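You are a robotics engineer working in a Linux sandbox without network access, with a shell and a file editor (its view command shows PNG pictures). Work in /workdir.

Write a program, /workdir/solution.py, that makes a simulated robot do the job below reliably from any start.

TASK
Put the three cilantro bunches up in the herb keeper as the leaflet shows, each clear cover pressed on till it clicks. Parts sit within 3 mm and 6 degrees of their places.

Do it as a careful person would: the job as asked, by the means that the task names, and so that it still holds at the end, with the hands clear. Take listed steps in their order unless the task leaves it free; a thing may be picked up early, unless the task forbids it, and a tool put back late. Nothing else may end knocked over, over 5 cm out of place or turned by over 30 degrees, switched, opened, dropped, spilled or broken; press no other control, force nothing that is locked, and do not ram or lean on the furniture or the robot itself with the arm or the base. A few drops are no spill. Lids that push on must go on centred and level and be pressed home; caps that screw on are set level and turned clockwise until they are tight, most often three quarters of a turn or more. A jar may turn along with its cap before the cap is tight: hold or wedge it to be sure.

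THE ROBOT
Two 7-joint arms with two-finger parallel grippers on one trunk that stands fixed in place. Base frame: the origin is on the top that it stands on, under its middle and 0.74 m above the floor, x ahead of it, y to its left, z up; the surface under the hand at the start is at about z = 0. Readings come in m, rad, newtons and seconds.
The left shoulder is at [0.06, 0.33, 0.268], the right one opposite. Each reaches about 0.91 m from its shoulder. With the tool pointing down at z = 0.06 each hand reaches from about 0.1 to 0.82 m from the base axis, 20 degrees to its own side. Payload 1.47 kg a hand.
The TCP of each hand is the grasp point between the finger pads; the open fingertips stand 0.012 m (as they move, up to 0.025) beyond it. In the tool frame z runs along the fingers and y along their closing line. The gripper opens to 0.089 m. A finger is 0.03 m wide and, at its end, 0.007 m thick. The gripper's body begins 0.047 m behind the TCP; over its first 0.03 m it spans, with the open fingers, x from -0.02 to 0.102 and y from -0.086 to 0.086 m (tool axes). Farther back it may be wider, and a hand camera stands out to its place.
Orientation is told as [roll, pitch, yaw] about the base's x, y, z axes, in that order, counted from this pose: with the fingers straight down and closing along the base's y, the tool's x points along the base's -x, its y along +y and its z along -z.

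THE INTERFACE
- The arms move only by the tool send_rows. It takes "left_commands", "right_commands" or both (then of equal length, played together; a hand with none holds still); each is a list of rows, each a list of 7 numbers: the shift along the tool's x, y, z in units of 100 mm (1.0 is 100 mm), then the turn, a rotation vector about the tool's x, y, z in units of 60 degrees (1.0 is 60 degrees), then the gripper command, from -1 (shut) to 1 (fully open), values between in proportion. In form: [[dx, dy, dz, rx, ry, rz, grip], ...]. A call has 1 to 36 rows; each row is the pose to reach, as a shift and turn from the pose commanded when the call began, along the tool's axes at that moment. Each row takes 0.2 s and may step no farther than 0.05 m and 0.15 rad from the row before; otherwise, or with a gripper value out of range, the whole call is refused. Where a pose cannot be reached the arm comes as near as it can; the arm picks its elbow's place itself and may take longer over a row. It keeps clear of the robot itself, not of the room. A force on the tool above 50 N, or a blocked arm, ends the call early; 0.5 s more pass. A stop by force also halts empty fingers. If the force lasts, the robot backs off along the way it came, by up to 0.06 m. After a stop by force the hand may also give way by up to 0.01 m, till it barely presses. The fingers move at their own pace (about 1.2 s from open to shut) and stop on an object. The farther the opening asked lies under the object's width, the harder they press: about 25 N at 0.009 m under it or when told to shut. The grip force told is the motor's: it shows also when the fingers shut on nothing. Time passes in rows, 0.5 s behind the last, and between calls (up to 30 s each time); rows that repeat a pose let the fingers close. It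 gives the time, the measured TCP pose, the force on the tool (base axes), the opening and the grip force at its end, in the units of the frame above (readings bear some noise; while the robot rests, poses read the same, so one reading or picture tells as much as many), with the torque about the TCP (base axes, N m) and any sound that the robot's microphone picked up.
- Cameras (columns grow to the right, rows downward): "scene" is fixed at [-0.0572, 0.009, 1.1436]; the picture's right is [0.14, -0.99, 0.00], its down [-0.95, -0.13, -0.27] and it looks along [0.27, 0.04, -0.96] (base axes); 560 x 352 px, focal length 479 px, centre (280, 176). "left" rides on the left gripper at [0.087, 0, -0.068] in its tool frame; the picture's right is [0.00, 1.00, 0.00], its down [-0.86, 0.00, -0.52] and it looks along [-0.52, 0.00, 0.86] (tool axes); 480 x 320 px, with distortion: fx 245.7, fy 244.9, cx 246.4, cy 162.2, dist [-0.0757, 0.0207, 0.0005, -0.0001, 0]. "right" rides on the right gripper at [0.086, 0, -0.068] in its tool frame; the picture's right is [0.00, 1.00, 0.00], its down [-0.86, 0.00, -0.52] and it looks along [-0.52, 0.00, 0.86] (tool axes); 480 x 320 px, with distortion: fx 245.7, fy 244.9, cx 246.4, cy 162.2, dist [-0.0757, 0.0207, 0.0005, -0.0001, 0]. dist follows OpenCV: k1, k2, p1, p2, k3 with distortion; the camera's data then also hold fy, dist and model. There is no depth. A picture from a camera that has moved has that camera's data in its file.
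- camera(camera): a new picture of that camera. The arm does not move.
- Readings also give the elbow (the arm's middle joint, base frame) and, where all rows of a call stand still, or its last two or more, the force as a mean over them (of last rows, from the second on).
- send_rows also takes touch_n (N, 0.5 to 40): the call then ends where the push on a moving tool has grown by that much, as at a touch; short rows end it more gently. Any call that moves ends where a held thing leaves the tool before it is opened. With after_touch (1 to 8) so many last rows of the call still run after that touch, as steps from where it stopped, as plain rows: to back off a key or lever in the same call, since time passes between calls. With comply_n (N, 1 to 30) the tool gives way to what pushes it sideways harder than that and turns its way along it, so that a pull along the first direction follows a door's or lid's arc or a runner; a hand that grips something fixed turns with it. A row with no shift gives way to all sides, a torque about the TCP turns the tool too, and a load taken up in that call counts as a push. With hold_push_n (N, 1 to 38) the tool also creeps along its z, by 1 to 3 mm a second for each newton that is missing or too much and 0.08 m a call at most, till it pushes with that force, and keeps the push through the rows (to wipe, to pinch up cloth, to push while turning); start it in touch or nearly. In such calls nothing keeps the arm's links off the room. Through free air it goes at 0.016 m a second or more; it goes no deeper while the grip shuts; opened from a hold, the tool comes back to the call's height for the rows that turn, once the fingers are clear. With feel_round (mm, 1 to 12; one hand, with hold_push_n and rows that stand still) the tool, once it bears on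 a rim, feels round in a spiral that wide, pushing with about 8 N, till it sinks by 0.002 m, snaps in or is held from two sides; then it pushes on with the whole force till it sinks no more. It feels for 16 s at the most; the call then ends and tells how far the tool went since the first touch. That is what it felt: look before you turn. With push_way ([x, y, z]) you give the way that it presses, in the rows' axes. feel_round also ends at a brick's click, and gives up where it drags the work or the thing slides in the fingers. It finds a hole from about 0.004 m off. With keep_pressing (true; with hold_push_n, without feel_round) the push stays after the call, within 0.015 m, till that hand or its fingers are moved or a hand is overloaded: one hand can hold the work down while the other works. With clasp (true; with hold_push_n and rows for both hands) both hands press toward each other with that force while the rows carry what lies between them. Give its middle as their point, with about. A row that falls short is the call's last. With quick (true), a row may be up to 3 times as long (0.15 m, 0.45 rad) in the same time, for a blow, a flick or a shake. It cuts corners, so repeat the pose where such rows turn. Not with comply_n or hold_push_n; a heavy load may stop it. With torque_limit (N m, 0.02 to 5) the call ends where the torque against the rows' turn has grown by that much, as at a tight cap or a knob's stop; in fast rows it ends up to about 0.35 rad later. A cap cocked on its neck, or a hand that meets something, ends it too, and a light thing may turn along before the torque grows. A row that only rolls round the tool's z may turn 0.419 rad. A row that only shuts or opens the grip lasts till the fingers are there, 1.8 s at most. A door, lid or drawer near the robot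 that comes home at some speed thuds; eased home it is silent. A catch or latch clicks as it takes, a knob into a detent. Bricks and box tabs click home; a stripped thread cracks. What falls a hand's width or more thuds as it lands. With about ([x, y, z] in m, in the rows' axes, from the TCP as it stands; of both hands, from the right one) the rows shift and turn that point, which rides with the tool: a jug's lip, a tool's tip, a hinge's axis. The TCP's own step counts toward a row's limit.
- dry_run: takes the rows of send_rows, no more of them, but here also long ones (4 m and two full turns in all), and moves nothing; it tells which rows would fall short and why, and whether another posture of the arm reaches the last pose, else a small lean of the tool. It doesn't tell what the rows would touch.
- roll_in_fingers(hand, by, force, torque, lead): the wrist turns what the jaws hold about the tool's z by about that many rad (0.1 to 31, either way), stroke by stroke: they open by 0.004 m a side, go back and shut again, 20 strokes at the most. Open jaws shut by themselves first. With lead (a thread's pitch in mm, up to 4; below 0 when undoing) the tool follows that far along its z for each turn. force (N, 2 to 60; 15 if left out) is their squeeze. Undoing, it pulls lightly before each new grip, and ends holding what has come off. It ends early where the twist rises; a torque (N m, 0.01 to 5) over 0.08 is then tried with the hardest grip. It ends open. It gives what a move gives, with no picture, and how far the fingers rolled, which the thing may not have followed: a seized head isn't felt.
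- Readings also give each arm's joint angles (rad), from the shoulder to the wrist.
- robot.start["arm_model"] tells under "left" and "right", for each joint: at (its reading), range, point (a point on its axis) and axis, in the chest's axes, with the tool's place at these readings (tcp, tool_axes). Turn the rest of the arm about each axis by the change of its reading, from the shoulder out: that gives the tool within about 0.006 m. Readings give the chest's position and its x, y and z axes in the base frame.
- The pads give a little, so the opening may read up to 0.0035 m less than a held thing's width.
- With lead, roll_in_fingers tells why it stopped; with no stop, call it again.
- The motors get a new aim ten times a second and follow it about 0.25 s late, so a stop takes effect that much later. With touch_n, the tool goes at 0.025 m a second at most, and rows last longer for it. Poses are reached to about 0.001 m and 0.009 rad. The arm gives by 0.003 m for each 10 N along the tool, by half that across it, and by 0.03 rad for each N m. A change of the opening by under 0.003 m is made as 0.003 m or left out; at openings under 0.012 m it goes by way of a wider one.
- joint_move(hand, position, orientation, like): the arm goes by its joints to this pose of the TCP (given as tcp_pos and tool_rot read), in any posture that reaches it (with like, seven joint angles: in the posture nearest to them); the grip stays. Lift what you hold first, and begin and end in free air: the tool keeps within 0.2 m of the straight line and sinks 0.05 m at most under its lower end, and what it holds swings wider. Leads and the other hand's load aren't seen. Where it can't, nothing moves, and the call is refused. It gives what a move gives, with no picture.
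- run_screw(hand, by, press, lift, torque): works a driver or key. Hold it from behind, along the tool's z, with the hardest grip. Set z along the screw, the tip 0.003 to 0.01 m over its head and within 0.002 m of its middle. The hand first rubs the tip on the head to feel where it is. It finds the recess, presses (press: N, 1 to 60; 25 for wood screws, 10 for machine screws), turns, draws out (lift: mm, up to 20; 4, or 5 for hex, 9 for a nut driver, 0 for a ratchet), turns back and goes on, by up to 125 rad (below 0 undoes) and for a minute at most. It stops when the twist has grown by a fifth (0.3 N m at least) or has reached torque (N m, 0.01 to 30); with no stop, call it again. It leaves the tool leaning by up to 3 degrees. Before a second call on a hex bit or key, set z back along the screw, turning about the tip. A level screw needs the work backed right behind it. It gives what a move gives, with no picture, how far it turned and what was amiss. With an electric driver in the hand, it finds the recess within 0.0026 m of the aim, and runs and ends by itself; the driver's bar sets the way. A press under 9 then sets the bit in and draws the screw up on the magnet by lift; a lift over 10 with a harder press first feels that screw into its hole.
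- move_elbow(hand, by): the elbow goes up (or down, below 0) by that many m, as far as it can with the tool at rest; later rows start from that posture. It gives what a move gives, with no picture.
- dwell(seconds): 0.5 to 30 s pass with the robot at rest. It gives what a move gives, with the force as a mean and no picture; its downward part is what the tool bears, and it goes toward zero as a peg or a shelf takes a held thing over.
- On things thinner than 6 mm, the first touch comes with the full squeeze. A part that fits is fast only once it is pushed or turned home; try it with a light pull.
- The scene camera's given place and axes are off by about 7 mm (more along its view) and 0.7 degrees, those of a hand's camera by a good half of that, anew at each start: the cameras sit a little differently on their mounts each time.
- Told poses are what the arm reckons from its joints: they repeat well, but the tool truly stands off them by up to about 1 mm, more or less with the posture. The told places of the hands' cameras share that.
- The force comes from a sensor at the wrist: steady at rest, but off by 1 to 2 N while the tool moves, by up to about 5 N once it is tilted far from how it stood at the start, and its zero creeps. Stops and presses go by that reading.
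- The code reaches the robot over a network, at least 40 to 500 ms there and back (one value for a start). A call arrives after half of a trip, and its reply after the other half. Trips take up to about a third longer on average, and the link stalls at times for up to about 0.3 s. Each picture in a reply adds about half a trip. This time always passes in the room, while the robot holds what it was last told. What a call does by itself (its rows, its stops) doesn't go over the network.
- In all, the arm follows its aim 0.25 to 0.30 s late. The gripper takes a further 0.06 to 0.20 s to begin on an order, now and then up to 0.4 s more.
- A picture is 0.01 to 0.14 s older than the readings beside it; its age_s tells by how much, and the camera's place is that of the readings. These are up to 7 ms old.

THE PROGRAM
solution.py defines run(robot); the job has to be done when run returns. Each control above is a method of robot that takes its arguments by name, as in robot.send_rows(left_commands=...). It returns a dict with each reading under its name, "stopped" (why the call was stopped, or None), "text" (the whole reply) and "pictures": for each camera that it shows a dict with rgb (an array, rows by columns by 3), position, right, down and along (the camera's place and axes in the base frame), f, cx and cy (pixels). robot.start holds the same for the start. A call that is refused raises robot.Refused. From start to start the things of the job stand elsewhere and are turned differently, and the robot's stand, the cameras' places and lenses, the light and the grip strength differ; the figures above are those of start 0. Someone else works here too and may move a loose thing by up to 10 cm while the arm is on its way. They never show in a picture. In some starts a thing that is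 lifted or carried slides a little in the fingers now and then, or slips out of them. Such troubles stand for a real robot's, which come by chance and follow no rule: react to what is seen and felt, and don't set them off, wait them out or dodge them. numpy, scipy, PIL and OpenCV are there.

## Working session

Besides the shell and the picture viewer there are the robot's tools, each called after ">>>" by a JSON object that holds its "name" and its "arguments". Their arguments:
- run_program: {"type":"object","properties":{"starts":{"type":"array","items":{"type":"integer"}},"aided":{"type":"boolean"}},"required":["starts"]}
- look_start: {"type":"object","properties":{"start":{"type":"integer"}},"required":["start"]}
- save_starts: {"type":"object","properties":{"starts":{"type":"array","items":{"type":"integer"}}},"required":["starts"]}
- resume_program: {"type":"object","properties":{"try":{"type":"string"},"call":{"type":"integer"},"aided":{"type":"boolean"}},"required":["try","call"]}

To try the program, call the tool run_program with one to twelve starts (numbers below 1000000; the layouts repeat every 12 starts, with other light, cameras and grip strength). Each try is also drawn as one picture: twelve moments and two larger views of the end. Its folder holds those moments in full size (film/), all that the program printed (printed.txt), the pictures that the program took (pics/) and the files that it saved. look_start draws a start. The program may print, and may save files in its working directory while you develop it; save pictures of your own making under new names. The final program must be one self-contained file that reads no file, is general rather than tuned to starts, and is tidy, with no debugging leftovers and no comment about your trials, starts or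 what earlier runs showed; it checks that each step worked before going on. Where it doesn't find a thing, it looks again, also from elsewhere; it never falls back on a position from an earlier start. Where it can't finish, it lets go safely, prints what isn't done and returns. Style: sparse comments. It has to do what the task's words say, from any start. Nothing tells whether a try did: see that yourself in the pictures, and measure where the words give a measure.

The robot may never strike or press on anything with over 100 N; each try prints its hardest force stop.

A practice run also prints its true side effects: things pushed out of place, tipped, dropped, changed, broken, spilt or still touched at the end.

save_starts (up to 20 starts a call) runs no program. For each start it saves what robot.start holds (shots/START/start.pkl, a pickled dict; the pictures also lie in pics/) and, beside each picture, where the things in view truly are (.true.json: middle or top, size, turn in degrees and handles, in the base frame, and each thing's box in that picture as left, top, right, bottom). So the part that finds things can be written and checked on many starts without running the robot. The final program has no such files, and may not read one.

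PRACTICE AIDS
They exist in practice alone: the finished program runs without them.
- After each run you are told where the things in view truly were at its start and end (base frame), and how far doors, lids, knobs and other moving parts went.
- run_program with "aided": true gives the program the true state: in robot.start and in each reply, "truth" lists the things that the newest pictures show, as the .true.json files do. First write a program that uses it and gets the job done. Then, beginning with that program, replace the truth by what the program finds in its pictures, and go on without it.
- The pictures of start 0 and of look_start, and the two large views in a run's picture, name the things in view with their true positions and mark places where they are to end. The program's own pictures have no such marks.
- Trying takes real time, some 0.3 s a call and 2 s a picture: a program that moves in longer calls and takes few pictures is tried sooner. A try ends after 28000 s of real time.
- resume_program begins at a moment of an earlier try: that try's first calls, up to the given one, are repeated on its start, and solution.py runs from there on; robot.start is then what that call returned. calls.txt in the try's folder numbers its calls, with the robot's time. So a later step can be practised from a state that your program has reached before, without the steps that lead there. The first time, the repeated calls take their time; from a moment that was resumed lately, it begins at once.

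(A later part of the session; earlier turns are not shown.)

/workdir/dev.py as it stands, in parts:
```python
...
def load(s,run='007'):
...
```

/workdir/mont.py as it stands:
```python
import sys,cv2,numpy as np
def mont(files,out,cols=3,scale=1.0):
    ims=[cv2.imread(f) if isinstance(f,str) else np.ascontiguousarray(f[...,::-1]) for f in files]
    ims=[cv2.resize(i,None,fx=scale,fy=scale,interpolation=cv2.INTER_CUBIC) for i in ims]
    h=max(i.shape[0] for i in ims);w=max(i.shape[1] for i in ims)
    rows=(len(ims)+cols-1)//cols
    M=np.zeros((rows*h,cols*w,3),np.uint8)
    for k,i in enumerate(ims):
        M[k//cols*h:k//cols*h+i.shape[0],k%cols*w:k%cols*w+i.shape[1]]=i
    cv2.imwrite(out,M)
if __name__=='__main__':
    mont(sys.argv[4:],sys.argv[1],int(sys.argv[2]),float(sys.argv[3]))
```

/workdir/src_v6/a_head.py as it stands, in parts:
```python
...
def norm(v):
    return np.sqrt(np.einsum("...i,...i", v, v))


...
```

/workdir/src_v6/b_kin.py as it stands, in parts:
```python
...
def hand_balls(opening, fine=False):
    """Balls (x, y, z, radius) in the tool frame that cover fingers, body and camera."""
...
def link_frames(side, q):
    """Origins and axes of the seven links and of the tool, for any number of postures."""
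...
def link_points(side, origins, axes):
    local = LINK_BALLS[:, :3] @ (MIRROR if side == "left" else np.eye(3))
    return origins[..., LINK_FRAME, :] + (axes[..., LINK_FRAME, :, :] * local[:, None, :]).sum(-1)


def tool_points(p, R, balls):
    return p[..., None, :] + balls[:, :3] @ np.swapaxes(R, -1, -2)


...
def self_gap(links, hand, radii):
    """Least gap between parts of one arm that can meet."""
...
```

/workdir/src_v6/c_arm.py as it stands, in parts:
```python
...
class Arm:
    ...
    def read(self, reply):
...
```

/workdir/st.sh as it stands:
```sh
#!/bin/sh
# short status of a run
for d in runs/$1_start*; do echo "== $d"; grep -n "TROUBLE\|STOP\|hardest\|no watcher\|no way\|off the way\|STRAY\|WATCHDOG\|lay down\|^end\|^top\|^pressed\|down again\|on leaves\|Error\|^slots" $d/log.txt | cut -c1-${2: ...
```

>>> {"name": "run_program", "arguments": {"starts": [204,207,208,209,210,213,214,215], "aided": true}}

```text
start 204: the program ran to its end; ended at 1984 s after 1003 calls; force stops 1, the hardest at 50 N; side effects: none; picture: runs/031_start204/film.png
truly, at the start (base frame, m): keeper cup middle [0.159, 0.174, 0.035], turned -28.0 degrees; stem holder middle [0.34, 0.258, 0.028], turned 169.0 degrees; cilantro bunch middle [0.242, -0.189, 0.03], turned -90.0 degrees; keeper cup middle [0.21, 0.326, 0.039], turned -90.0 degrees; stem holder middle [0.317, 0.349, 0.028], turned 136.0 degrees; cilantro bunch middle [0.242, -0.264, 0.03], turned -90.0 degrees; keeper cup middle [0.192, 0.437, 0.039], turned 96.0 degrees; stem holder middle [0.312, 0.477, 0.023], turned 22.0 degrees; cilantro bunch middle [0.242, -0.339, 0.03], turned -90.0 degrees; clear cover middle [0.399, -0.08, 0.028], turned -125.0 degrees; clear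 cover middle [0.388, -0.171, 0.038], turned -177.0 degrees; clear cover middle [0.371, -0.371, 0.038], turned -159.0 degrees; herb keeper base middle [0.3, 0.026, 0.016], turned -90.0 degrees; glass lid middle [0.33, 0.83, 0.2], turned -86.0 degrees; herb keeper leaflet middle [0.557, 0.289, 0.133], turned -96.0 degrees; cup board middle [0.265, 0.326, 0.005], turned -90.0 degrees
truly, at the end (base frame, m): keeper cup middle [0.3, -0.059, 0.043], turned -70.0 degrees; stem holder middle [0.3, -0.06, 0.064], turned 172.0 degrees; cilantro bunch middle [0.299, 0.112, 0.09], turned 62.0 degrees; keeper cup middle [0.3, 0.112, 0.043], turned -165.0 degrees; stem holder middle [0.301, 0.026, 0.064], turned 136.0 degrees; keeper cup middle [0.301, 0.027, 0.043], turned 107.0 degrees; stem holder middle [0.3, 0.111, 0.064], turned -178.0 degrees; cilantro bunch middle [0.3, 0.027, 0.09], turned 82.0 degrees; clear cover middle [0.399, -0.077, 0.028], turned 142.0 degrees; clear cover middle [0.301, 0.027, 0.118], turned 97.0 degrees; clear cover middle [0.3, 0.112, 0.118], turned 169.0 degrees; cup board middle [0.265, 0.326, 0.005], turned -90.0 degrees; herb board middle [0.295, -0.264, 0.011], turned -90.0 degrees
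truly, parts that move: top right island unit drawer slides from 0 (shut) to 475 (open) mm: 0 at the start, 0 to 0 on the way, 0 at the end
Not done: place 3 has no bunch

start 207: the program ran to its end; ended at 1099 s after 520 calls; force stops 0; side effects: none; picture: runs/031_start207/film.png
truly, at the start (base frame, m): keeper cup middle [0.211, 0.153, 0.039], turned 24.0 degrees; stem holder middle [0.338, 0.185, 0.028], turned -122.0 degrees; cilantro bunch middle [0.292, -0.289, 0.03], turned -90.0 degrees; keeper cup middle [0.248, 0.253, 0.039], turned -76.0 degrees; stem holder middle [0.414, 0.255, 0.028], turned -92.0 degrees; cilantro bunch middle [0.292, -0.364, 0.03], turned -90.0 degrees; keeper cup middle [0.27, 0.33, 0.039], turned -94.0 degrees; stem holder middle [0.428, 0.321, 0.028], turned -3.0 degrees; cilantro bunch middle [0.292, -0.439, 0.03], turned -90.0 degrees; clear cover middle [0.25, -0.175, 0.028], turned 46.0 degrees; clear cover middle [0.445, -0.231, 0.037], turned 145.0 degrees; clear cover middle [0.42, -0.462, 0.038], turned -54.0 degrees; herb keeper leaflet middle [0.619, 0.103, 0.133], turned -84.0 degrees; herb keeper base middle [0.35, -0.074, 0.016], turned -90.0 degrees; cup board middle [0.319, 0.237, 0.005], turned -94.0 degrees
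truly, at the end (base frame, m): keeper cup middle [0.351, -0.159, 0.043], turned 32.0 degrees; stem holder middle [0.352, -0.159, 0.064], turned -119.0 degrees; cilantro bunch middle [0.349, -0.073, 0.09], turned 57.0 degrees; keeper cup middle [0.35, 0.011, 0.043], turned -73.0 degrees; stem holder middle [0.351, -0.074, 0.064], turned -93.0 degrees; cilantro bunch middle [0.351, -0.158, 0.09], turned 61.0 degrees; keeper cup middle [0.35, -0.074, 0.043], turned -94.0 degrees; stem holder middle [0.351, 0.01, 0.064], turned -14.0 degrees; cilantro bunch middle [0.352, 0.009, 0.09], turned 47.0 degrees; clear cover middle [0.351, -0.159, 0.118], turned -64.0 degrees; clear cover middle [0.35, 0.011, 0.118], turned -48.0 degrees; clear cover middle [0.35, -0.074, 0.118], turned -19.0 degrees; herb board middle [0.345, -0.364, 0.011], turned -90.0 degrees; cup board middle [0.319, 0.237, 0.005], turned -94.0 degrees
Done: all three covers clicked.

start 208: the program ran to its end; ended at 1148 s after 477 calls; force stops 0; side effects: none; picture: runs/031_start208/film.png
truly, at the start (base frame, m): keeper cup middle [0.193, 0.099, 0.035], turned -99.0 degrees; stem holder middle [0.413, 0.129, 0.028], turned 25.0 degrees; cilantro bunch middle [0.285, -0.311, 0.03], turned -85.0 degrees; keeper cup middle [0.26, 0.226, 0.039], turned -90.0 degrees; stem holder middle [0.339, 0.329, 0.028], turned -13.0 degrees; cilantro bunch middle [0.291, -0.386, 0.03], turned -85.0 degrees; keeper cup middle [0.227, 0.312, 0.039], turned 134.0 degrees; stem holder middle [0.436, 0.336, 0.023], turned 54.0 degrees; cilantro bunch middle [0.298, -0.461, 0.03], turned -85.0 degrees; clear cover middle [0.413, -0.286, 0.038], turned 57.0 degrees; clear cover middle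 [0.469, -0.366, 0.038], turned -166.0 degrees; clear cover middle [0.484, -0.48, 0.038], turned -43.0 degrees; herb keeper leaflet middle [0.584, 0.059, 0.133], turned -91.0 degrees; herb keeper base middle [0.35, -0.074, 0.016], turned -90.0 degrees; cup board middle [0.315, 0.226, 0.005], turned -90.0 degrees; herb board middle [0.344, -0.381, 0.011], turned -85.0 degrees
truly, at the end (base frame, m): keeper cup middle [0.35, -0.073, 0.043], turned -119.0 degrees; stem holder middle [0.351, -0.158, 0.064], turned 35.0 degrees; cilantro bunch middle [0.352, -0.158, 0.09], turned 35.0 degrees; keeper cup middle [0.351, -0.159, 0.043], turned -91.0 degrees; stem holder middle [0.351, 0.012, 0.064], turned -13.0 degrees; cilantro bunch middle [0.35, -0.074, 0.09], turned 42.0 degrees; keeper cup middle [0.35, 0.011, 0.043], turned 124.0 degrees; stem holder middle [0.35, -0.073, 0.064], turned 42.0 degrees; cilantro bunch middle [0.349, 0.01, 0.09], turned 46.0 degrees; clear cover middle [0.35, -0.073, 0.118], turned 35.0 degrees; clear cover middle [0.35, 0.011, 0.118], turned -149.0 degrees; clear cover middle [0.351, -0.159, 0.118], turned -31.0 degrees; herb board middle [0.344, -0.387, 0.011], turned -86.0 degrees; cup board middle [0.315, 0.226, 0.005], turned -90.0 degrees
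truly, parts that move: top right island unit drawer slides from 0 (shut) to 475 (open) mm: 0 at the start, 0 to 0 on the way, 0 at the end
Done: all three covers clicked.

start 209: the program ran to its end; ended at 1282 s after 622 calls; force stops 0; side effects: none; picture: runs/031_start209/film.png
truly, at the start (base frame, m): keeper cup middle [0.231, 0.113, 0.039], turned 112.0 degrees; stem holder middle [0.313, 0.107, 0.028], turned -21.0 degrees; cilantro bunch middle [0.242, -0.289, 0.03], turned -90.0 degrees; keeper cup middle [0.19, 0.233, 0.039], turned 111.0 degrees; stem holder middle [0.289, 0.25, 0.028], turned 82.0 degrees; cilantro bunch middle [0.242, -0.364, 0.03], turned -90.0 degrees; keeper cup middle [0.224, 0.349, 0.039], turned 42.0 degrees; stem holder middle [0.363, 0.256, 0.028], turned -91.0 degrees; cilantro bunch middle [0.242, -0.439, 0.03], turned -90.0 degrees; clear cover middle [0.2, -0.191, 0.033], turned 149.0 degrees; clear cover middle [0.416, -0.17, 0.028], turned -62.0 degrees; clear cover middle [0.382, -0.509, 0.035], turned -134.0 degrees; herb keeper leaflet middle [0.542, 0.205, 0.133], turned -83.0 degrees; herb keeper base middle [0.3, -0.074, 0.016], turned -90.0 degrees; glass lid middle [0.33, 0.73, 0.2], turned -86.0 degrees; cup board middle [0.268, 0.228, 0.005], turned -87.0 degrees
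truly, at the end (base frame, m): keeper cup middle [0.3, -0.158, 0.043], turned 111.0 degrees; stem holder middle [0.3, -0.158, 0.064], turned -21.0 degrees; cilantro bunch middle [0.301, -0.158, 0.09], turned 15.0 degrees; keeper cup middle [0.3, 0.012, 0.043], turned 152.0 degrees; stem holder middle [0.3, -0.073, 0.064], turned 61.0 degrees; cilantro bunch middle [0.299, -0.074, 0.09], turned 31.0 degrees; keeper cup middle [0.299, -0.073, 0.043], turned 62.0 degrees; stem holder middle [0.3, 0.012, 0.064], turned -93.0 degrees; cilantro bunch middle [0.3, 0.013, 0.09], turned 57.0 degrees; clear cover middle [0.299, -0.073, 0.118], turned 34.0 degrees; clear cover middle [0.3, 0.012, 0.118], turned -34.0 degrees; clear cover middle [0.3, -0.158, 0.118], turned -36.0 degrees; herb board middle [0.295, -0.364, 0.011], turned -90.0 degrees; cup board middle [0.268, 0.228, 0.005], turned -87.0 degrees; herb keeper leaflet middle [0.542, 0.205, 0.133], turned -83.0 degrees
Done: all three covers clicked.

start 210: the program ran to its end; ended at 1148 s after 562 calls; force stops 0; side effects: none; picture: runs/031_start210/film.png
truly, at the start (base frame, m): keeper cup middle [0.307, 0.216, 0.039], turned 57.0 degrees; stem holder middle [0.338, 0.139, 0.028], turned -4.0 degrees; cilantro bunch middle [0.296, -0.321, 0.03], turned -92.0 degrees; keeper cup middle [0.156, 0.215, 0.026], turned 99.0 degrees; stem holder middle [0.416, 0.105, 0.028], turned 79.0 degrees; cilantro bunch middle [0.293, -0.396, 0.03], turned -92.0 degrees; keeper cup middle [0.233, 0.421, 0.026], turned -148.0 degrees; stem holder middle [0.395, 0.308, 0.028], turned 35.0 degrees; cilantro bunch middle [0.29, -0.471, 0.03], turned -92.0 degrees; clear cover middle [0.458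, -0.285, 0.038], turned -169.0 degrees; clear cover middle [0.48, -0.41, 0.038], turned 173.0 degrees; clear cover middle [0.416, -0.479, 0.038], turned 39.0 degrees; herb keeper base middle [0.35, -0.074, 0.016], turned -90.0 degrees; herb keeper leaflet middle [0.584, 0.059, 0.133], turned -95.0 degrees; cup board middle [0.315, 0.226, 0.005], turned -90.0 degrees; glass lid middle [0.38, 0.73, 0.2], turned -86.0 degrees
truly, at the end (base frame, m): keeper cup middle [0.35, -0.16, 0.043], turned 57.0 degrees; stem holder middle [0.35, -0.074, 0.064], turned -4.0 degrees; cilantro bunch middle [0.347, 0.012, 0.09], turned 36.0 degrees; keeper cup middle [0.35, -0.074, 0.043], turned -110.0 degrees; stem holder middle [0.35, -0.161, 0.064], turned 85.0 degrees; cilantro bunch middle [0.349, -0.073, 0.09], turned 40.0 degrees; keeper cup middle [0.349, 0.011, 0.043], turned 108.0 degrees; stem holder middle [0.349, 0.012, 0.064], turned 36.0 degrees; cilantro bunch middle [0.351, -0.161, 0.09], turned 94.0 degrees; clear cover middle [0.35, -0.16, 0.118], turned -39.0 degrees; clear cover middle [0.349, 0.011, 0.118], turned -150.0 degrees; clear cover middle [0.35, -0.074, 0.118], turned -48.0 degrees; herb board middle [0.346, -0.398, 0.011], turned -92.0 degrees; cup board middle [0.315, 0.226, 0.005], turned -90.0 degrees
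truly, parts that move: top right island unit drawer slides from 0 (shut) to 475 (open) mm: 0 at the start, 0 to 0 on the way, 0 at the end; second right island unit drawer slides from 0 (shut) to 475 (open) mm: 0 at the start, 0 to 0 on the way, 0 at the end
Done: all three covers clicked.

start 213: the program ran to its end; ended at 899 s after 452 calls; force stops 0; side effects: none; picture: runs/031_start213/film.png
truly, at the start (base frame, m): keeper cup middle [0.254, 0.137, 0.039], turned -88.0 degrees; stem holder middle [0.398, 0.114, 0.028], turned 32.0 degrees; cilantro bunch middle [0.3, -0.306, 0.03], turned -92.0 degrees; keeper cup middle [0.23, 0.209, 0.039], turned -176.0 degrees; stem holder middle [0.344, 0.23, 0.028], turned 152.0 degrees; cilantro bunch middle [0.297, -0.381, 0.03], turned -92.0 degrees; keeper cup middle [0.205, 0.311, 0.039], turned 169.0 degrees; stem holder middle [0.37, 0.346, 0.028], turned -78.0 degrees; cilantro bunch middle [0.294, -0.455, 0.03], turned -92.0 degrees; clear cover middle [0.428, -0.269, 0.038], turned -7.0 degrees; clear cover middle [0.42, -0.36, 0.038], turned -109.0 degrees; clear cover middle [0.484, -0.47, 0.038], turned -32.0 degrees; herb keeper base middle [0.35, -0.074, 0.016], turned -90.0 degrees; cup board middle [0.306, 0.229, 0.005], turned -88.0 degrees; herb keeper leaflet middle [0.605, 0.159, 0.133], turned -82.0 degrees; glass lid middle [0.38, 0.73, 0.2], turned -86.0 degrees
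truly, at the end (base frame, m): keeper cup middle [0.35, -0.073, 0.043], turned -88.0 degrees; stem holder middle [0.351, -0.158, 0.064], turned 36.0 degrees; cilantro bunch middle [0.351, -0.072, 0.09], turned 53.0 degrees; keeper cup middle [0.351, -0.159, 0.043], turned 170.0 degrees; stem holder middle [0.351, -0.073, 0.064], turned 143.0 degrees; cilantro bunch middle [0.352, -0.158, 0.09], turned 56.0 degrees; keeper cup middle [0.35, 0.011, 0.043], turned 150.0 degrees; stem holder middle [0.351, 0.012, 0.064], turned -79.0 degrees; cilantro bunch middle [0.352, 0.011, 0.09], turned 41.0 degrees; clear cover middle [0.35, -0.073, 0.118], turned -88.0 degrees; clear cover middle [0.351, -0.159, 0.118], turned 176.0 degrees; clear cover middle [0.35, 0.011, 0.118], turned 116.0 degrees; herb board middle [0.35, -0.383, 0.011], turned -92.0 degrees; cup board middle [0.306, 0.229, 0.005], turned -88.0 degrees
Done: all three covers clicked.

start 214: the program ran to its end; ended at 1341 s after 617 calls; force stops 0; side effects: none; picture: runs/031_start214/film.png
truly, at the start (base frame, m): keeper cup middle [0.155, 0.063, 0.026], turned 74.0 degrees; stem holder middle [0.414, 0.121, 0.028], turned 124.0 degrees; cilantro bunch middle [0.292, -0.289, 0.03], turned -90.0 degrees; keeper cup middle [0.285, 0.227, 0.039], turned 155.0 degrees; stem holder middle [0.291, 0.121, 0.028], turned -115.0 degrees; cilantro bunch middle [0.292, -0.364, 0.03], turned -90.0 degrees; keeper cup middle [0.269, 0.395, 0.026], turned 12.0 degrees; stem holder middle [0.404, 0.324, 0.028], turned 18.0 degrees; cilantro bunch middle [0.292, -0.439, 0.03], turned -90.0 degrees; clear cover middle [0.465, -0.233, 0.038], turned -177.0 degrees; clear cover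 middle [0.478, -0.391, 0.038], turned -139.0 degrees; clear cover middle [0.47, -0.478, 0.038], turned 48.0 degrees; herb keeper base middle [0.35, -0.074, 0.016], turned -90.0 degrees; herb keeper leaflet middle [0.611, 0.083, 0.133], turned -100.0 degrees; cup board middle [0.311, 0.216, 0.005], turned -89.0 degrees; herb board middle [0.345, -0.364, 0.011], turned -90.0 degrees
truly, at the end (base frame, m): keeper cup middle [0.35, 0.011, 0.043], turned 174.0 degrees; stem holder middle [0.351, -0.158, 0.064], turned 91.0 degrees; cilantro bunch middle [0.35, 0.012, 0.09], turned 16.0 degrees; keeper cup middle [0.351, -0.159, 0.043], turned 148.0 degrees; stem holder middle [0.351, -0.073, 0.064], turned -114.0 degrees; cilantro bunch middle [0.349, -0.073, 0.09], turned 36.0 degrees; keeper cup middle [0.35, -0.073, 0.043], turned 169.0 degrees; stem holder middle [0.35, 0.011, 0.064], turned -164.0 degrees; cilantro bunch middle [0.351, -0.157, 0.09], turned 29.0 degrees; clear cover middle [0.35, -0.073, 0.118], turned -169.0 degrees; clear cover middle [0.35, 0.011, 0.118], turned -140.0 degrees; clear cover middle [0.351, -0.159, 0.118], turned -105.0 degrees; herb board middle [0.345, -0.364, 0.011], turned -90.0 degrees; cup board middle [0.311, 0.216, 0.005], turned -89.0 degrees
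truly, parts that move: top right island unit drawer slides from 0 (shut) to 475 (open) mm: 0 at the start, 0 to 0 on the way, 0 at the end; second right island unit drawer slides from 0 (shut) to 475 (open) mm: 0 at the start, 0 to 0 on the way, 0 at the end
Done: all three covers clicked.

start 215: the program ran to its end; ended at 1038 s after 493 calls; force stops 0; side effects: none; picture: runs/031_start215/film.png
truly, at the start (base frame, m): keeper cup middle [0.272, 0.11, 0.039], turned 11.0 degrees; stem holder middle [0.389, 0.108, 0.028], turned -59.0 degrees; cilantro bunch middle [0.292, -0.289, 0.03], turned -90.0 degrees; keeper cup middle [0.217, 0.192, 0.039], turned -110.0 degrees; stem holder middle [0.374, 0.376, 0.024], turned 22.0 degrees; cilantro bunch middle [0.292, -0.364, 0.03], turned -90.0 degrees; stem holder middle [0.345, 0.295, 0.028], turned 89.0 degrees; cilantro bunch middle [0.292, -0.439, 0.03], turned -90.0 degrees; clear cover middle [0.465, -0.262, 0.038], turned 147.0 degrees; clear cover middle [0.438, -0.382, 0.038], turned -174.0 degrees; clear cover middle [0.472, -0.479, 0.038], turned -45.0 degrees; herb keeper base middle [0.35, -0.074, 0.016], turned -90.0 degrees; cup board middle [0.319, 0.228, 0.005], turned -91.0 degrees; herb keeper leaflet middle [0.608, 0.129, 0.133], turned -83.0 degrees; herb board middle [0.345, -0.364, 0.011], turned -90.0 degrees
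truly, at the end (base frame, m): keeper cup middle [0.35, -0.159, 0.043], turned 11.0 degrees; stem holder middle [0.35, -0.073, 0.064], turned -58.0 degrees; cilantro bunch middle [0.351, -0.159, 0.09], turned 51.0 degrees; keeper cup middle [0.35, -0.073, 0.043], turned -80.0 degrees; stem holder middle [0.351, 0.011, 0.064], turned 174.0 degrees; cilantro bunch middle [0.349, 0.011, 0.09], turned 53.0 degrees; keeper cup middle [0.35, 0.011, 0.043], turned -13.0 degrees; stem holder middle [0.351, -0.159, 0.064], turned 81.0 degrees; cilantro bunch middle [0.35, -0.072, 0.09], turned 62.0 degrees; clear cover middle [0.35, -0.073, 0.118], turned -9.0 degrees; clear cover middle [0.351, -0.159, 0.118], turned 28.0 degrees; clear cover middle [0.35, 0.011, 0.118], turned 80.0 degrees; herb board middle [0.345, -0.364, 0.011], turned -90.0 degrees; cup board middle [0.319, 0.228, 0.005], turned -91.0 degrees
truly, parts that move: top right island unit drawer slides from 0 (shut) to 475 (open) mm: 0 at the start, 0 to 0 on the way, 0 at the end; second right island unit drawer slides from 0 (shut) to 475 (open) mm: 0 at the start, 0 to 0 on the way, 0 at the end
Done: all three covers clicked.
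```

```bash
cd /workdir; ./st.sh 031 150 | grep -v "it sank and bears"
```

```text
== runs/031_start204
7:no way right 1
14:  STRAY [1.5, 1.0, -2.3, 1.6, 0.5, 2.2, 2.4] [1.2, 1.4, -2.7, 2.0, 0.6, 2.4, 2.3] [1.5, 1.2, -2.7, 2.1, 0.5, 2.2, 2.6]
15:off the way right 1
16:  STRAY [1.5, 1.2, -2.7, 2.1, 0.5, 2.2, 2.6] [1.2, 1.4, -2.7, 2.0, 0.6, 2.4, 2.3] [1.5, 1.2, -2.7, 2.1, 0.5, 2.2, 2.5]
51:no way right 1
81:  STRAY [1.8, 0.7, -1.8, 2.0, 0.1, 2.1, 2.4] [1.2, 1.4, -2.7, 2.0, 0.6, 2.4, 2.3] [1.7, 1.1, -2.7, 2.1, 0.5, 2.1, 2.7]
82:off the way right 2
83:  STRAY [1.6, 0.9, -2.5, 1.8, 0.6, 2.4, 2.4] [1.2, 1.4, -2.7, 2.0, 0.6, 2.4, 2.3] [1.4, 1.2, -2.7, 2.1, 0.6, 2.2, 2.5]
93:  STOP call 89 send_rows stopped in row 6 (left hand): the held thing left the tool; the commanded pose is now the measured one [-0.202, -0.531, 0.
94:TROUBLE the cup slipped out of the fingers [0.21, 0.3253, 0.0965]
118:no way right 1
167:down again [6.2, -1.6, 17.0] [-1.3, 0.0, 0.5]
171:no way right 1
396:  STOP call 345 send_rows stopped in row 11 (right hand): the held thing left the tool; the commanded pose is now the measured one [-0.351, -0.834
397:TROUBLE the bunch slipped out of the fingers [0.2317, -0.2634, 0.1585]
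424:slots [3, 2, 2]
457:  STOP call 393 joint_move stopped (right hand): the held thing left the tool; the commanded pose is now the measured one [-0.351, -0.834, 0.138, 
458:TROUBLE the bunch slipped out of the fingers [0.6638, -0.1455, 0.2594]
482:slots [3, 2, 2]
569:no way right 1
570:no way right 1
573:  STOP call 493 joint_move stopped (left hand): the force on the tool passed its limit at 50 N (the readings are from after the stop); the command
574:TROUBLE the arm was stopped on its way: stopped (left hand): the force on the tool passed its limit at 50 N (the readings are from after the stop)
600:slots [3, 2, 2]
773:TROUBLE no bunch is in sight [0.4398, -0.1669, 0.0387]
795:slots [3, 3, 2]
938:TROUBLE no bunch is in sight [0.4398, -0.1669, 0.0387]
967:slots [3, 3, 2]
1029:  STRAY [0.6, 0.1, -0.2, 2.0, -1.4, 0.0, 2.2] [0.4, 0.0, 0.2, 2.1, -2.1, -0.5, 2.2] [0.7, 0.0, -0.0, 2.1, -2.1, -0.5, 2.2]
1053:no way right 1
1054:no way right 1
1055:no way right 1
1099:  STRAY [0.7, -0.1, 0.5, 2.4, 1.3, -0.5, -0.6] [0.3, -0.0, 0.8, 2.3, 0.9, -0.3, -0.7] [0.7, -0.0, 0.5, 2.3, 1.0, -0.4, -0.7]
1100:off the way right 4
1115:push 13 {} [0.2909, 0.1138, 0.1453] [-1.3, -3.6, 12.1] stops so far: 1, the hardest at 50 N
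1117:push 20 {} [0.2914, 0.1142, 0.144] [-1.2, -5.9, 20.3] heard: snap|stops so far: 1, the hardest at 50 N
1156:push 13 {} [0.3041, 0.0229, 0.1373] [0.1, -2.3, 13.7] stops so far: 1, the hardest at 50 N
1158:push 20 {} [0.3046, 0.0235, 0.1365] [-1.2, -3.7, 19.7] heard: snap|stops so far: 1, the hardest at 50 N
1176:slots [4, 4, 2]
1178:end cpu 282.9146 MB 399 t 1984.0
== runs/031_start207
5:no way right 5
6:no way right 7
7:no way right 8
8:no way right 5
9:no way right 8
10:no way right 1
93:no way right 1
122:  STRAY [0.3, -0.8, -0.1, 2.1, -0.1, 1.8, 0.7] [1.0, -0.9, -0.6, 2.4, 1.1, 0.3, -0.4] [0.1, -0.7, -0.1, 2.4, 1.6, 0.9, -0.6]
123:off the way left 1
164:  STRAY [0.9, -0.5, 0.0, 2.5, 1.1, -0.2, 0.2] [-0.1, 0.0, 1.0, 2.3, -0.0, 0.8, 1.4] [0.1, 0.0, 0.7, 2.3, -0.0, 0.8, 1.4]
205:down again [2.0, 1.5, -3.1] [-1.0, -1.0, 6.1]
544:top cover [-0.1282, 0.734, 0.2249]
547:top cover [0.3278, 0.5333, 0.4249]
548:slots [4, 4, 4]
550:end cpu 119.6377 MB 304 t 1098.7
== runs/031_start208
7:no way right 1
14:  STRAY [1.5, 1.0, -2.3, 1.6, 0.5, 2.2, 2.4] [1.2, 1.4, -2.7, 2.0, 0.6, 2.4, 2.3] [1.6, 1.2, -2.7, 2.1, 0.5, 2.2, 2.6]
15:off the way right 1
16:  STRAY [1.6, 1.2, -2.7, 2.1, 0.5, 2.2, 2.6] [1.2, 1.4, -2.7, 2.0, 0.6, 2.4, 2.3] [1.5, 1.2, -2.7, 2.1, 0.5, 2.2, 2.5]
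17:off the way right 1
87:  STRAY [0.4, -0.8, -0.2, 2.1, -0.2, 1.8, -0.3] [1.3, -0.9, -0.6, 2.4, 1.1, 0.3, -1.2] [0.7, -0.7, -0.4, 2.3, 1.4, 0.7, -1.4]
88:off the way left 1
103:no way right 1
131:no way right 3
212:no way right 2
213:no way right 1
270:lay down [0.58, -0.33, 0.0035] [0.0, 0.0, 1.0]
444:no way left 1
481:TROUBLE the cover is not where it was [0.3607, -0.2332, 0.0273]
562:slots [4, 4, 4]
564:end cpu 159.485 MB 301 t 1147.4
== runs/031_start209
5:no way right 6
6:no way right 7
7:no way right 8
8:no way right 6
9:no way right 8
10:no way right 1
40:  STRAY [-0.4, -0.8, 0.4, 2.2, -0.5, 1.1, -1.7] [-0.6, -0.8, 0.7, 2.2, -1.1, 0.4, -1.1] [0.1, -0.5, 0.3, 2.2, -1.5, 0.8, -0.9]
41:off the way right 1
149:down again [2.0, 0.7, -1.4] [-2.5, 0.6, 6.9]
360:TROUBLE there is no way to the keeper with the bunch None
365:TROUBLE a part was set down just anywhere [0.2698, -0.3401, 0.4209]
492:TROUBLE the cover is not where it was [0.3905, -0.1229, 0.0284]
530:slots [3, 3, 3]
539:TROUBLE the cover could not be gripped [0.3903, -0.1233, 0.0259]
578:slots [3, 3, 3]
710:slots [4, 4, 4]
712:end cpu 183.2345 MB 326 t 1282.4
== runs/031_start210
7:no way right 1
14:  STRAY [1.5, 1.0, -2.3, 1.6, 0.5, 2.2, 2.4] [1.2, 1.4, -2.7, 2.0, 0.6, 2.4, 2.3] [1.5, 1.2, -2.7, 2.1, 0.5, 2.2, 2.6]
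15:off the way right 1
16:  STRAY [1.5, 1.2, -2.7, 2.1, 0.5, 2.2, 2.6] [1.2, 1.4, -2.7, 2.0, 0.6, 2.4, 2.3] [1.5, 1.2, -2.7, 2.1, 0.5, 2.2, 2.5]
96:no way right 1
138:  STRAY [0.8, -0.0, 0.6, 2.4, -0.1, 0.4, -1.6] [1.0, 0.0, 0.3, 2.3, -0.3, 0.9, -0.5] [0.7, 0.0, 0.6, 2.3, -0.3, 0.9, -0.5]
141:no watcher
173:lay down [0.28, 0.247, 0.038] [1.0, 0.0, 0.0]
209:down again [-1.8, -1.1, -0.0] [8.2, 8.2, 7.2]
301:down again [-0.7, -1.1, -2.3] [-0.1, -0.4, 1.2]
320:lay down [0.58, -0.373, 0.0035] [0.0, 0.0, 1.0]
451:TROUBLE there is no way to the keeper with the bunch None
453:lay down [0.19, -0.173, 0.021] [1.0, 0.0, 0.0]
469:slots [3, 3, 2]
641:slots [4, 4, 4]
643:end cpu 136.6567 MB 310 t 1147.5
== runs/031_start213
7:no way right 1
14:  STRAY [1.5, 1.0, -2.3, 1.6, 0.5, 2.2, 2.4] [1.2, 1.4, -2.7, 2.0, 0.6, 2.4, 2.3] [1.6, 1.2, -2.7, 2.1, 0.5, 2.2, 2.6]
15:off the way right 1
16:  STRAY [1.6, 1.2, -2.7, 2.1, 0.5, 2.2, 2.6] [1.2, 1.4, -2.7, 2.0, 0.6, 2.4, 2.3] [1.5, 1.2, -2.7, 2.1, 0.5, 2.2, 2.5]
105:down again [-2.2, 3.7, 1.9] [0.4, -0.5, 0.2]
136:down again [-0.0319, 0.4098, 0.0441] [0.3, 0.1, 0.9]
264:lay down [0.2, -0.153, 0.0035] [0.0, 0.0, 1.0]
532:slots [4, 4, 4]
534:end cpu 92.9166 MB 304 t 898.6
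== runs/031_start214
5:no way right 6
8:no way right 1
15:  STRAY [1.7, 0.9, -2.3, 1.5, 0.4, 2.2, 2.1] [1.2, 1.4, -2.7, 2.0, 0.6, 2.4, 2.3] [1.5, 1.2, -2.7, 2.1, 0.5, 2.2, 2.5]
16:off the way right 1
17:  STRAY [1.5, 1.2, -2.7, 2.1, 0.5, 2.2, 2.5] [1.2, 1.4, -2.7, 2.0, 0.6, 2.4, 2.3] [1.5, 1.2, -2.7, 2.1, 0.6, 2.2, 2.5]
152:down again [-1.9, 0.7, -0.2] [-0.1, 0.3, 0.9]
187:lay down [0.28, 0.267, 0.038] [1.0, 0.0, 0.0]
236:down again [-2.6, 0.4, 0.7] [0.2, 0.3, 0.8]
263:lay down [0.28, 0.267, 0.038] [1.0, 0.0, 0.0]
324:  STOP call 252 joint_move stopped (left hand): the held thing left the tool; the commanded pose is now the measured one [1.51, -0.346, -0.993, 2.
325:TROUBLE the stem holder slipped out of the fingers [0.4395, 0.1785, 0.2417]
382:down again [-3.8, 3.6, -5.4] [-2.4, -4.1, 7.2]
491:lay down [0.58, -0.353, 0.0035] [0.0, 0.0, 1.0]
652:no way left 2
755:slots [4, 4, 4]
757:end cpu 158.376 MB 327 t 1340.8
== runs/031_start215
7:no way right 1
14:  STRAY [1.5, 1.0, -2.3, 1.6, 0.5, 2.2, 2.4] [1.2, 1.4, -2.7, 2.0, 0.6, 2.4, 2.3] [1.6, 1.2, -2.7, 2.1, 0.5, 2.2, 2.6]
15:off the way right 1
16:  STRAY [1.6, 1.2, -2.7, 2.1, 0.5, 2.2, 2.6] [1.2, 1.4, -2.7, 2.0, 0.6, 2.4, 2.3] [1.5, 1.2, -2.7, 2.1, 0.5, 2.2, 2.5]
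93:no way right 1
159:  STRAY [-0.5, -0.9, 0.2, 2.1, 0.2, 1.8, 2.8] [0.5, -0.9, -0.4, 2.4, 1.2, 0.3, 2.7] [1.0, -1.0, -0.7, 2.0, 2.9, -0.4, 0.7]
160:off the way left 1
169:lay down [0.28, 0.167, 0.038] [1.0, 0.0, 0.0]
205:down again [-0.6, -2.5, 0.4] [0.1, 0.0, 0.5]
312:lay down [0.58, -0.353, 0.0035] [0.0, 0.0, 1.0]
566:down again [1.6, -4.8, 1.6] [-2.8, -0.2, 1.9]
582:slots [4, 4, 4]
584:end cpu 107.9529 MB 304 t 1038.1
```

View /workdir/runs/031_start204/film.png

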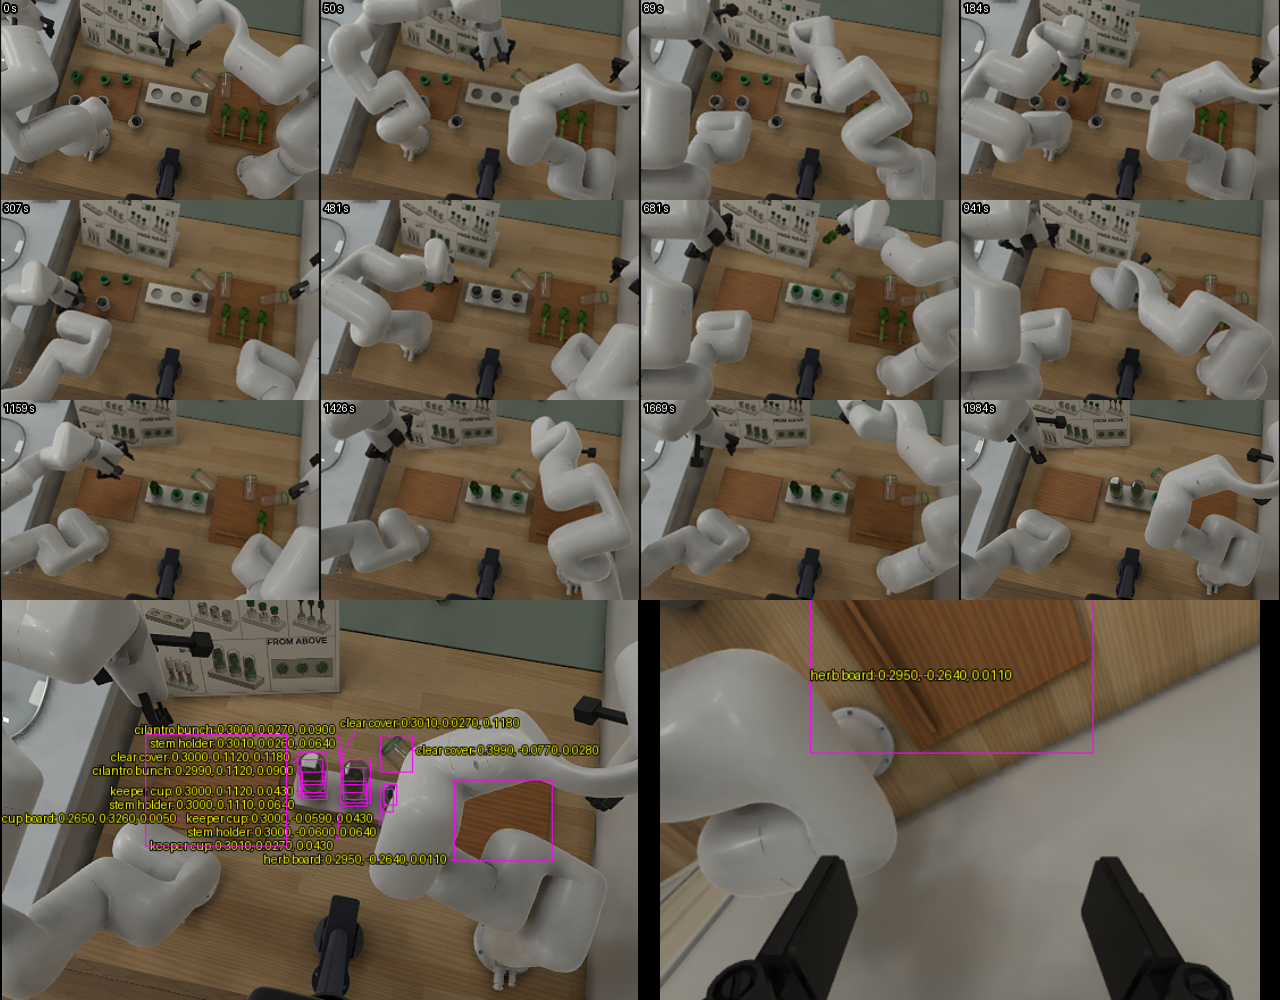

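```bash
cd /workdir && sed -n '440,460p;560,576p' runs/031_start204/log.txt | cut -c1-330; cat > t.py <<'E'
exec(open('dev.py').read())
J=[]
for d in sorted(glob.glob('runs/031_*')):
    D=pickle.load(open(d+'/shots.pkl','rb'));J+=[(d,)+x for x in D['js']]
pickle.dump(J,open('js.pkl','wb'));print(len(J))
F=[]
for d,side,q0,q,q1,t,c0,c1 in J:
    o,A=link_frames(side,q);o1,_=link_frames(side,q1);b=hand_balls(.0888)
    sg=self_gap(link_points(side,o,A),tool_points(o[7],A[7],b),b[:,3])
    still=np.abs(q1-q0).max()<.002
    F.append((np.abs(q1-q).max(),norm(o1[3]-o[3]),o[3,2],sg,still,norm(o1[7]-o[7])))
    if not still and norm(o1[3]-o[3])>.04: print(d[-3:],side[0],q.round(1),q1.round(1),'elbow',o[3].round(2),o1[3].round(2),'self %.3f'%sg,'tcp',o[7].round(2),'%.3f'%F[-1][5])
F=np.array(F);m=F[:,4]==0
print('refused',(~m).sum());print(np.percentile(F[m,1],[50,90,99]))
for lo,hi in ((0,.36),(.36,.38),(.38,.41),(.41,.45),(.45,.5),(.5,1)):
    k=m&(F[:,2]>=lo)&(F[:,2]<hi);print(lo,k.sum(),np.percentile(F[k,1],[50,90,100]) if k.any() else '')
E
timeout 200 python3 t.py
```

```text
travel right 2 miss 0.0269 t 834.9
  pic 97 call 380
confirm cover [0.3842, -0.4227, 0.0369] [-0.341, 0.9398, 0.0216] 2 met 0.5872 0.5223
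confirm bunch [0.2333, -0.3392, 0.0308] [1.0, -0.0044, 0.0035] 3 met 0.7536 0.6563
loose co(429,-37,27|89|0.46) co(449,-270,38|90|0.65) bu(375,-211,31|90|0.68) co(384,-423,37|89|0.59) bu(233,-339,31|90|0.75) cpu 143
  snap 9
take right bunch [0.3749, -0.211, 0.0312] [-0.9992, -0.0398, -0.0026] grip [0.0097, 0.0, 0.0103] [0.9659, 0.0, -0.2588] costs 0.4583 0.5544 R [0.2611, 0.0104, -0.9653] [-0.9645, -0.0385, -0.2613]
travel right 1 miss 0.0379 t 849.4
  pic 98 call 384
confirm bunch [0.3743, -0.2106, 0.029] [-0.9985, -0.0451, 0.0298] 1 met 0.6609 0.0
   TRUE before bunch [0.364, -0.211, 0.03] tilt 90 est-true [0.6, -0.1, 0.9] 90.2
at part [0.1666, -0.4715, 0.0016] [-0.3, -0.9, 0.2]
shut 0.0113 6.4 [-0.3, -1.0, 0.2]
lifted 0.0113 6.6 [-0.4, -0.5, -0.1]
refused 1 [1.6, 0.6, -1.8, 2.1, -1.9, -0.2, -0.9] [1.3, 0.4, -1.1, 1.9, -0.9, 0.4, -1.5]
  MOVED call 393 joint_move cilantro bunch [0.893, -0.06, 0.02] 90
  NOTE call 393 heard: thud, thud
  STOP call 393 joint_move stopped (right hand): the held thing left the tool; the commanded pose is now the measured one [-0.351, -0.834, 0.138, 2.135, 0.108, 1.834, 0.295] [1.148, 0.305, -0.813, 1.859, -0.51, 0.634, -1.778]
TROUBLE the bunch slipped out of the fingers [0.6638, -0.1455, 0.2594]
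  MOVED call 394 dwell cilantro bunch [0.896, -0.059, 0.02] 90
travel right 1 miss 0.038 t 880.4
  pic 126 call 475
travel right 3 miss 0.0145 t 1016.9
  pic 127 call 480
travel right 1 miss 0.0898 t 1025.8
  pic 128 call 485
identify bunch [0.4371, -0.0124, 0.0099] [-0.9401, 0.3073, 0.1476] 2 0.2756 met 0.3528 0.0 1.0
loose co(427,-36,26|90|0.57) co(448,-269,37|90|0.68) co(383,-422,36|91|0.61) bu(231,-339,30|89|0.61) cpu 167
travel right 1 miss 0.0196 t 1036.3
  pic 129 call 490
no way right 1
no way right 1
loose co(427,-36,26|90|0.57) co(448,-269,37|90|0.68) co(383,-422,36|91|0.61) bu(231,-339,30|89|0.61) cpu 171
travel right 1 miss 0.0147 t 1042.2
  STOP call 493 joint_move stopped (left hand): the force on the tool passed its limit at 50 N (the readings are from after the stop); the commanded pose is now the measured one [-0.073, 0.983, 0.745, 0.538, -0.834, 2.204, -2.843] [-0.576, -0.862, 0.239, 2.128, 0.187, 1.861, 2.25]
TROUBLE the arm was stopped on its way: stopped (left hand): the force on the tool passed its limit at 50 N (the readings are from after the stop); the commanded pose is now the measured one [0.6263, 0.3288, 0.2687]
travel left 1 miss 0.0379 t 1053.5
  pic 130 call 498
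2167
204 r [ 1.2  1.4 -2.7  2.   0.6  2.4  2.3] [ 1.5  1.2 -2.7  2.1  0.5  2.2  2.6] elbow [ 0.18 -0.08  0.38] [ 0.09 -0.07  0.42] self 0.089 tcp [ 0.27 -0.34  0.42] 0.001
204 r [ 1.2  1.4 -2.7  2.   0.6  2.4  2.3] [ 1.5  1.2 -2.7  2.1  0.5  2.2  2.5] elbow [ 0.18 -0.08  0.38] [ 0.11 -0.07  0.41] self 0.089 tcp [ 0.27 -0.34  0.42] 0.000
204 r [ 1.2  1.4 -2.7  2.   0.6  2.4  2.3] [ 1.7  1.1 -2.7  2.1  0.5  2.1  2.7] elbow [ 0.18 -0.08  0.38] [ 0.04 -0.09  0.44] self 0.089 tcp [ 0.27 -0.34  0.42] 0.000
204 r [ 1.4  1.  -2.5  1.7  0.6  2.5  2.2] [ 1.6  0.9 -2.5  1.8  0.6  2.4  2.4] elbow [ 0.13 -0.11  0.45] [ 0.08 -0.12  0.48] self 0.073 tcp [ 0.29 -0.28  0.45] 0.000
204 r [ 1.2  1.4 -2.7  2.   0.6  2.4  2.3] [ 1.4  1.2 -2.7  2.1  0.6  2.2  2.5] elbow [ 0.18 -0.08  0.38] [ 0.12 -0.07  0.41] self 0.089 tcp [ 0.27 -0.34  0.42] 0.001
207 l [ 1.  -0.9 -0.6  2.4  1.1  0.3 -0.4] [ 0.1 -0.7 -0.1  2.4  1.6  0.9 -0.6] elbow [-0.03  0.52  0.48] [-0.08  0.35  0.53] self 0.151 tcp [0.49 0.23 0.55] 0.001
208 r [ 1.2  1.4 -2.7  2.   0.6  2.4  2.3] [ 1.6  1.2 -2.7  2.1  0.5  2.2  2.6] elbow [ 0.18 -0.08  0.38] [ 0.09 -0.07  0.42] self 0.089 tcp [ 0.27 -0.34  0.42] 0.001
208 r [ 1.2  1.4 -2.7  2.   0.6  2.4  2.3] [ 1.5  1.2 -2.7  2.1  0.5  2.2  2.5] elbow [ 0.18 -0.08  0.38] [ 0.1  -0.07  0.41] self 0.089 tcp [ 0.27 -0.34  0.42] 0.001
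208 r [ 1.2  1.4 -2.7  2.   0.6  2.4  2.3] [ 1.4  1.3 -2.7  2.   0.6  2.2  2.5] elbow [ 0.18 -0.08  0.38] [ 0.12 -0.07  0.4 ] self 0.089 tcp [ 0.27 -0.34  0.42] 0.000
208 l [ 1.3 -0.9 -0.6  2.4  1.1  0.3 -1.2] [ 0.7 -0.7 -0.4  2.3  1.4  0.7 -1.4] elbow [0.03 0.53 0.48] [-0.03  0.44  0.53] self 0.155 tcp [0.46 0.11 0.54] 0.001
209 r [-0.6 -0.8  0.7  2.2 -1.1  0.4 -1.1] [ 0.1 -0.5  0.3  2.2 -1.5  0.8 -0.9] elbow [-0.06 -0.2   0.51] [-0.03 -0.32  0.55] self 0.191 tcp [ 0.55 -0.22  0.56] 0.000
209 r [ 2.6  1.3 -2.6  2.6  0.3  1.9  2.8] [ 2.5  1.4 -2.6  2.6  0.3  2.   2.7] elbow [-0.17 -0.18  0.38] [-0.15 -0.14  0.37] self 0.056 tcp [ 0.18 -0.28  0.29] 0.000
210 r [ 1.2  1.4 -2.7  2.   0.6  2.4  2.3] [ 1.5  1.2 -2.7  2.1  0.5  2.2  2.6] elbow [ 0.18 -0.08  0.38] [ 0.09 -0.07  0.42] self 0.089 tcp [ 0.27 -0.34  0.42] 0.001
210 r [ 1.2  1.4 -2.7  2.   0.6  2.4  2.3] [ 1.5  1.2 -2.7  2.1  0.5  2.2  2.5] elbow [ 0.18 -0.08  0.38] [ 0.1  -0.07  0.41] self 0.089 tcp [ 0.27 -0.34  0.42] 0.000
213 r [ 1.2  1.4 -2.7  2.   0.6  2.4  2.3] [ 1.6  1.2 -2.7  2.1  0.5  2.2  2.6] elbow [ 0.18 -0.08  0.38] [ 0.09 -0.07  0.42] self 0.089 tcp [ 0.27 -0.34  0.42] 0.000
213 r [ 1.2  1.4 -2.7  2.   0.6  2.4  2.3] [ 1.5  1.2 -2.7  2.1  0.5  2.2  2.5] elbow [ 0.18 -0.08  0.38] [ 0.11 -0.07  0.41] self 0.089 tcp [ 0.27 -0.34  0.42] 0.001
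214 r [ 1.2  1.4 -2.7  2.   0.6  2.4  2.3] [ 1.5  1.2 -2.7  2.1  0.5  2.2  2.5] elbow [ 0.18 -0.08  0.38] [ 0.1  -0.07  0.41] self 0.089 tcp [ 0.27 -0.34  0.42] 0.001
214 r [ 1.2  1.4 -2.7  2.   0.6  2.4  2.3] [ 1.5  1.2 -2.7  2.1  0.6  2.2  2.5] elbow [ 0.18 -0.08  0.38] [ 0.11 -0.07  0.41] self 0.089 tcp [ 0.27 -0.34  0.42] 0.001
214 l [ 1.6  0.5 -0.7  1.7  0.3  1.  -2.8] [ 1.5 -0.3 -1.   2.1 -0.3  1.3 -3. ] elbow [0.09 0.16 0.51] [0.1  0.4  0.55] self 0.198 tcp [ 0.35 -0.16  0.15] 0.366
215 r [ 1.2  1.4 -2.7  2.   0.6  2.4  2.3] [ 1.6  1.2 -2.7  2.1  0.5  2.2  2.6] elbow [ 0.18 -0.08  0.38] [ 0.09 -0.07  0.42] self 0.089 tcp [ 0.27 -0.34  0.42] 0.001
215 r [ 1.2  1.4 -2.7  2.   0.6  2.4  2.3] [ 1.5  1.2 -2.7  2.1  0.5  2.2  2.5] elbow [ 0.18 -0.08  0.38] [ 0.1  -0.07  0.41] self 0.089 tcp [ 0.27 -0.34  0.42] 0.000
215 l [ 0.5 -0.9 -0.4  2.4  1.2  0.3  2.7] [ 1.  -1.  -0.7  2.   2.9 -0.4  0.7] elbow [-0.11  0.44  0.49] [-0.02  0.54  0.47] self 0.146 tcp [0.49 0.34 0.56] 0.001
refused 47
[0.0026 0.0107 0.0411]
0 0 
0.36 21 [0.084  0.103  0.1538]
0.38 30 [0.0058 0.0233 0.0413]
0.41 83 [0.0042 0.012  0.0279]
0.45 355 [0.0041 0.0145 0.1854]
0.5 1631 [0.0022 0.0086 0.2533]
```

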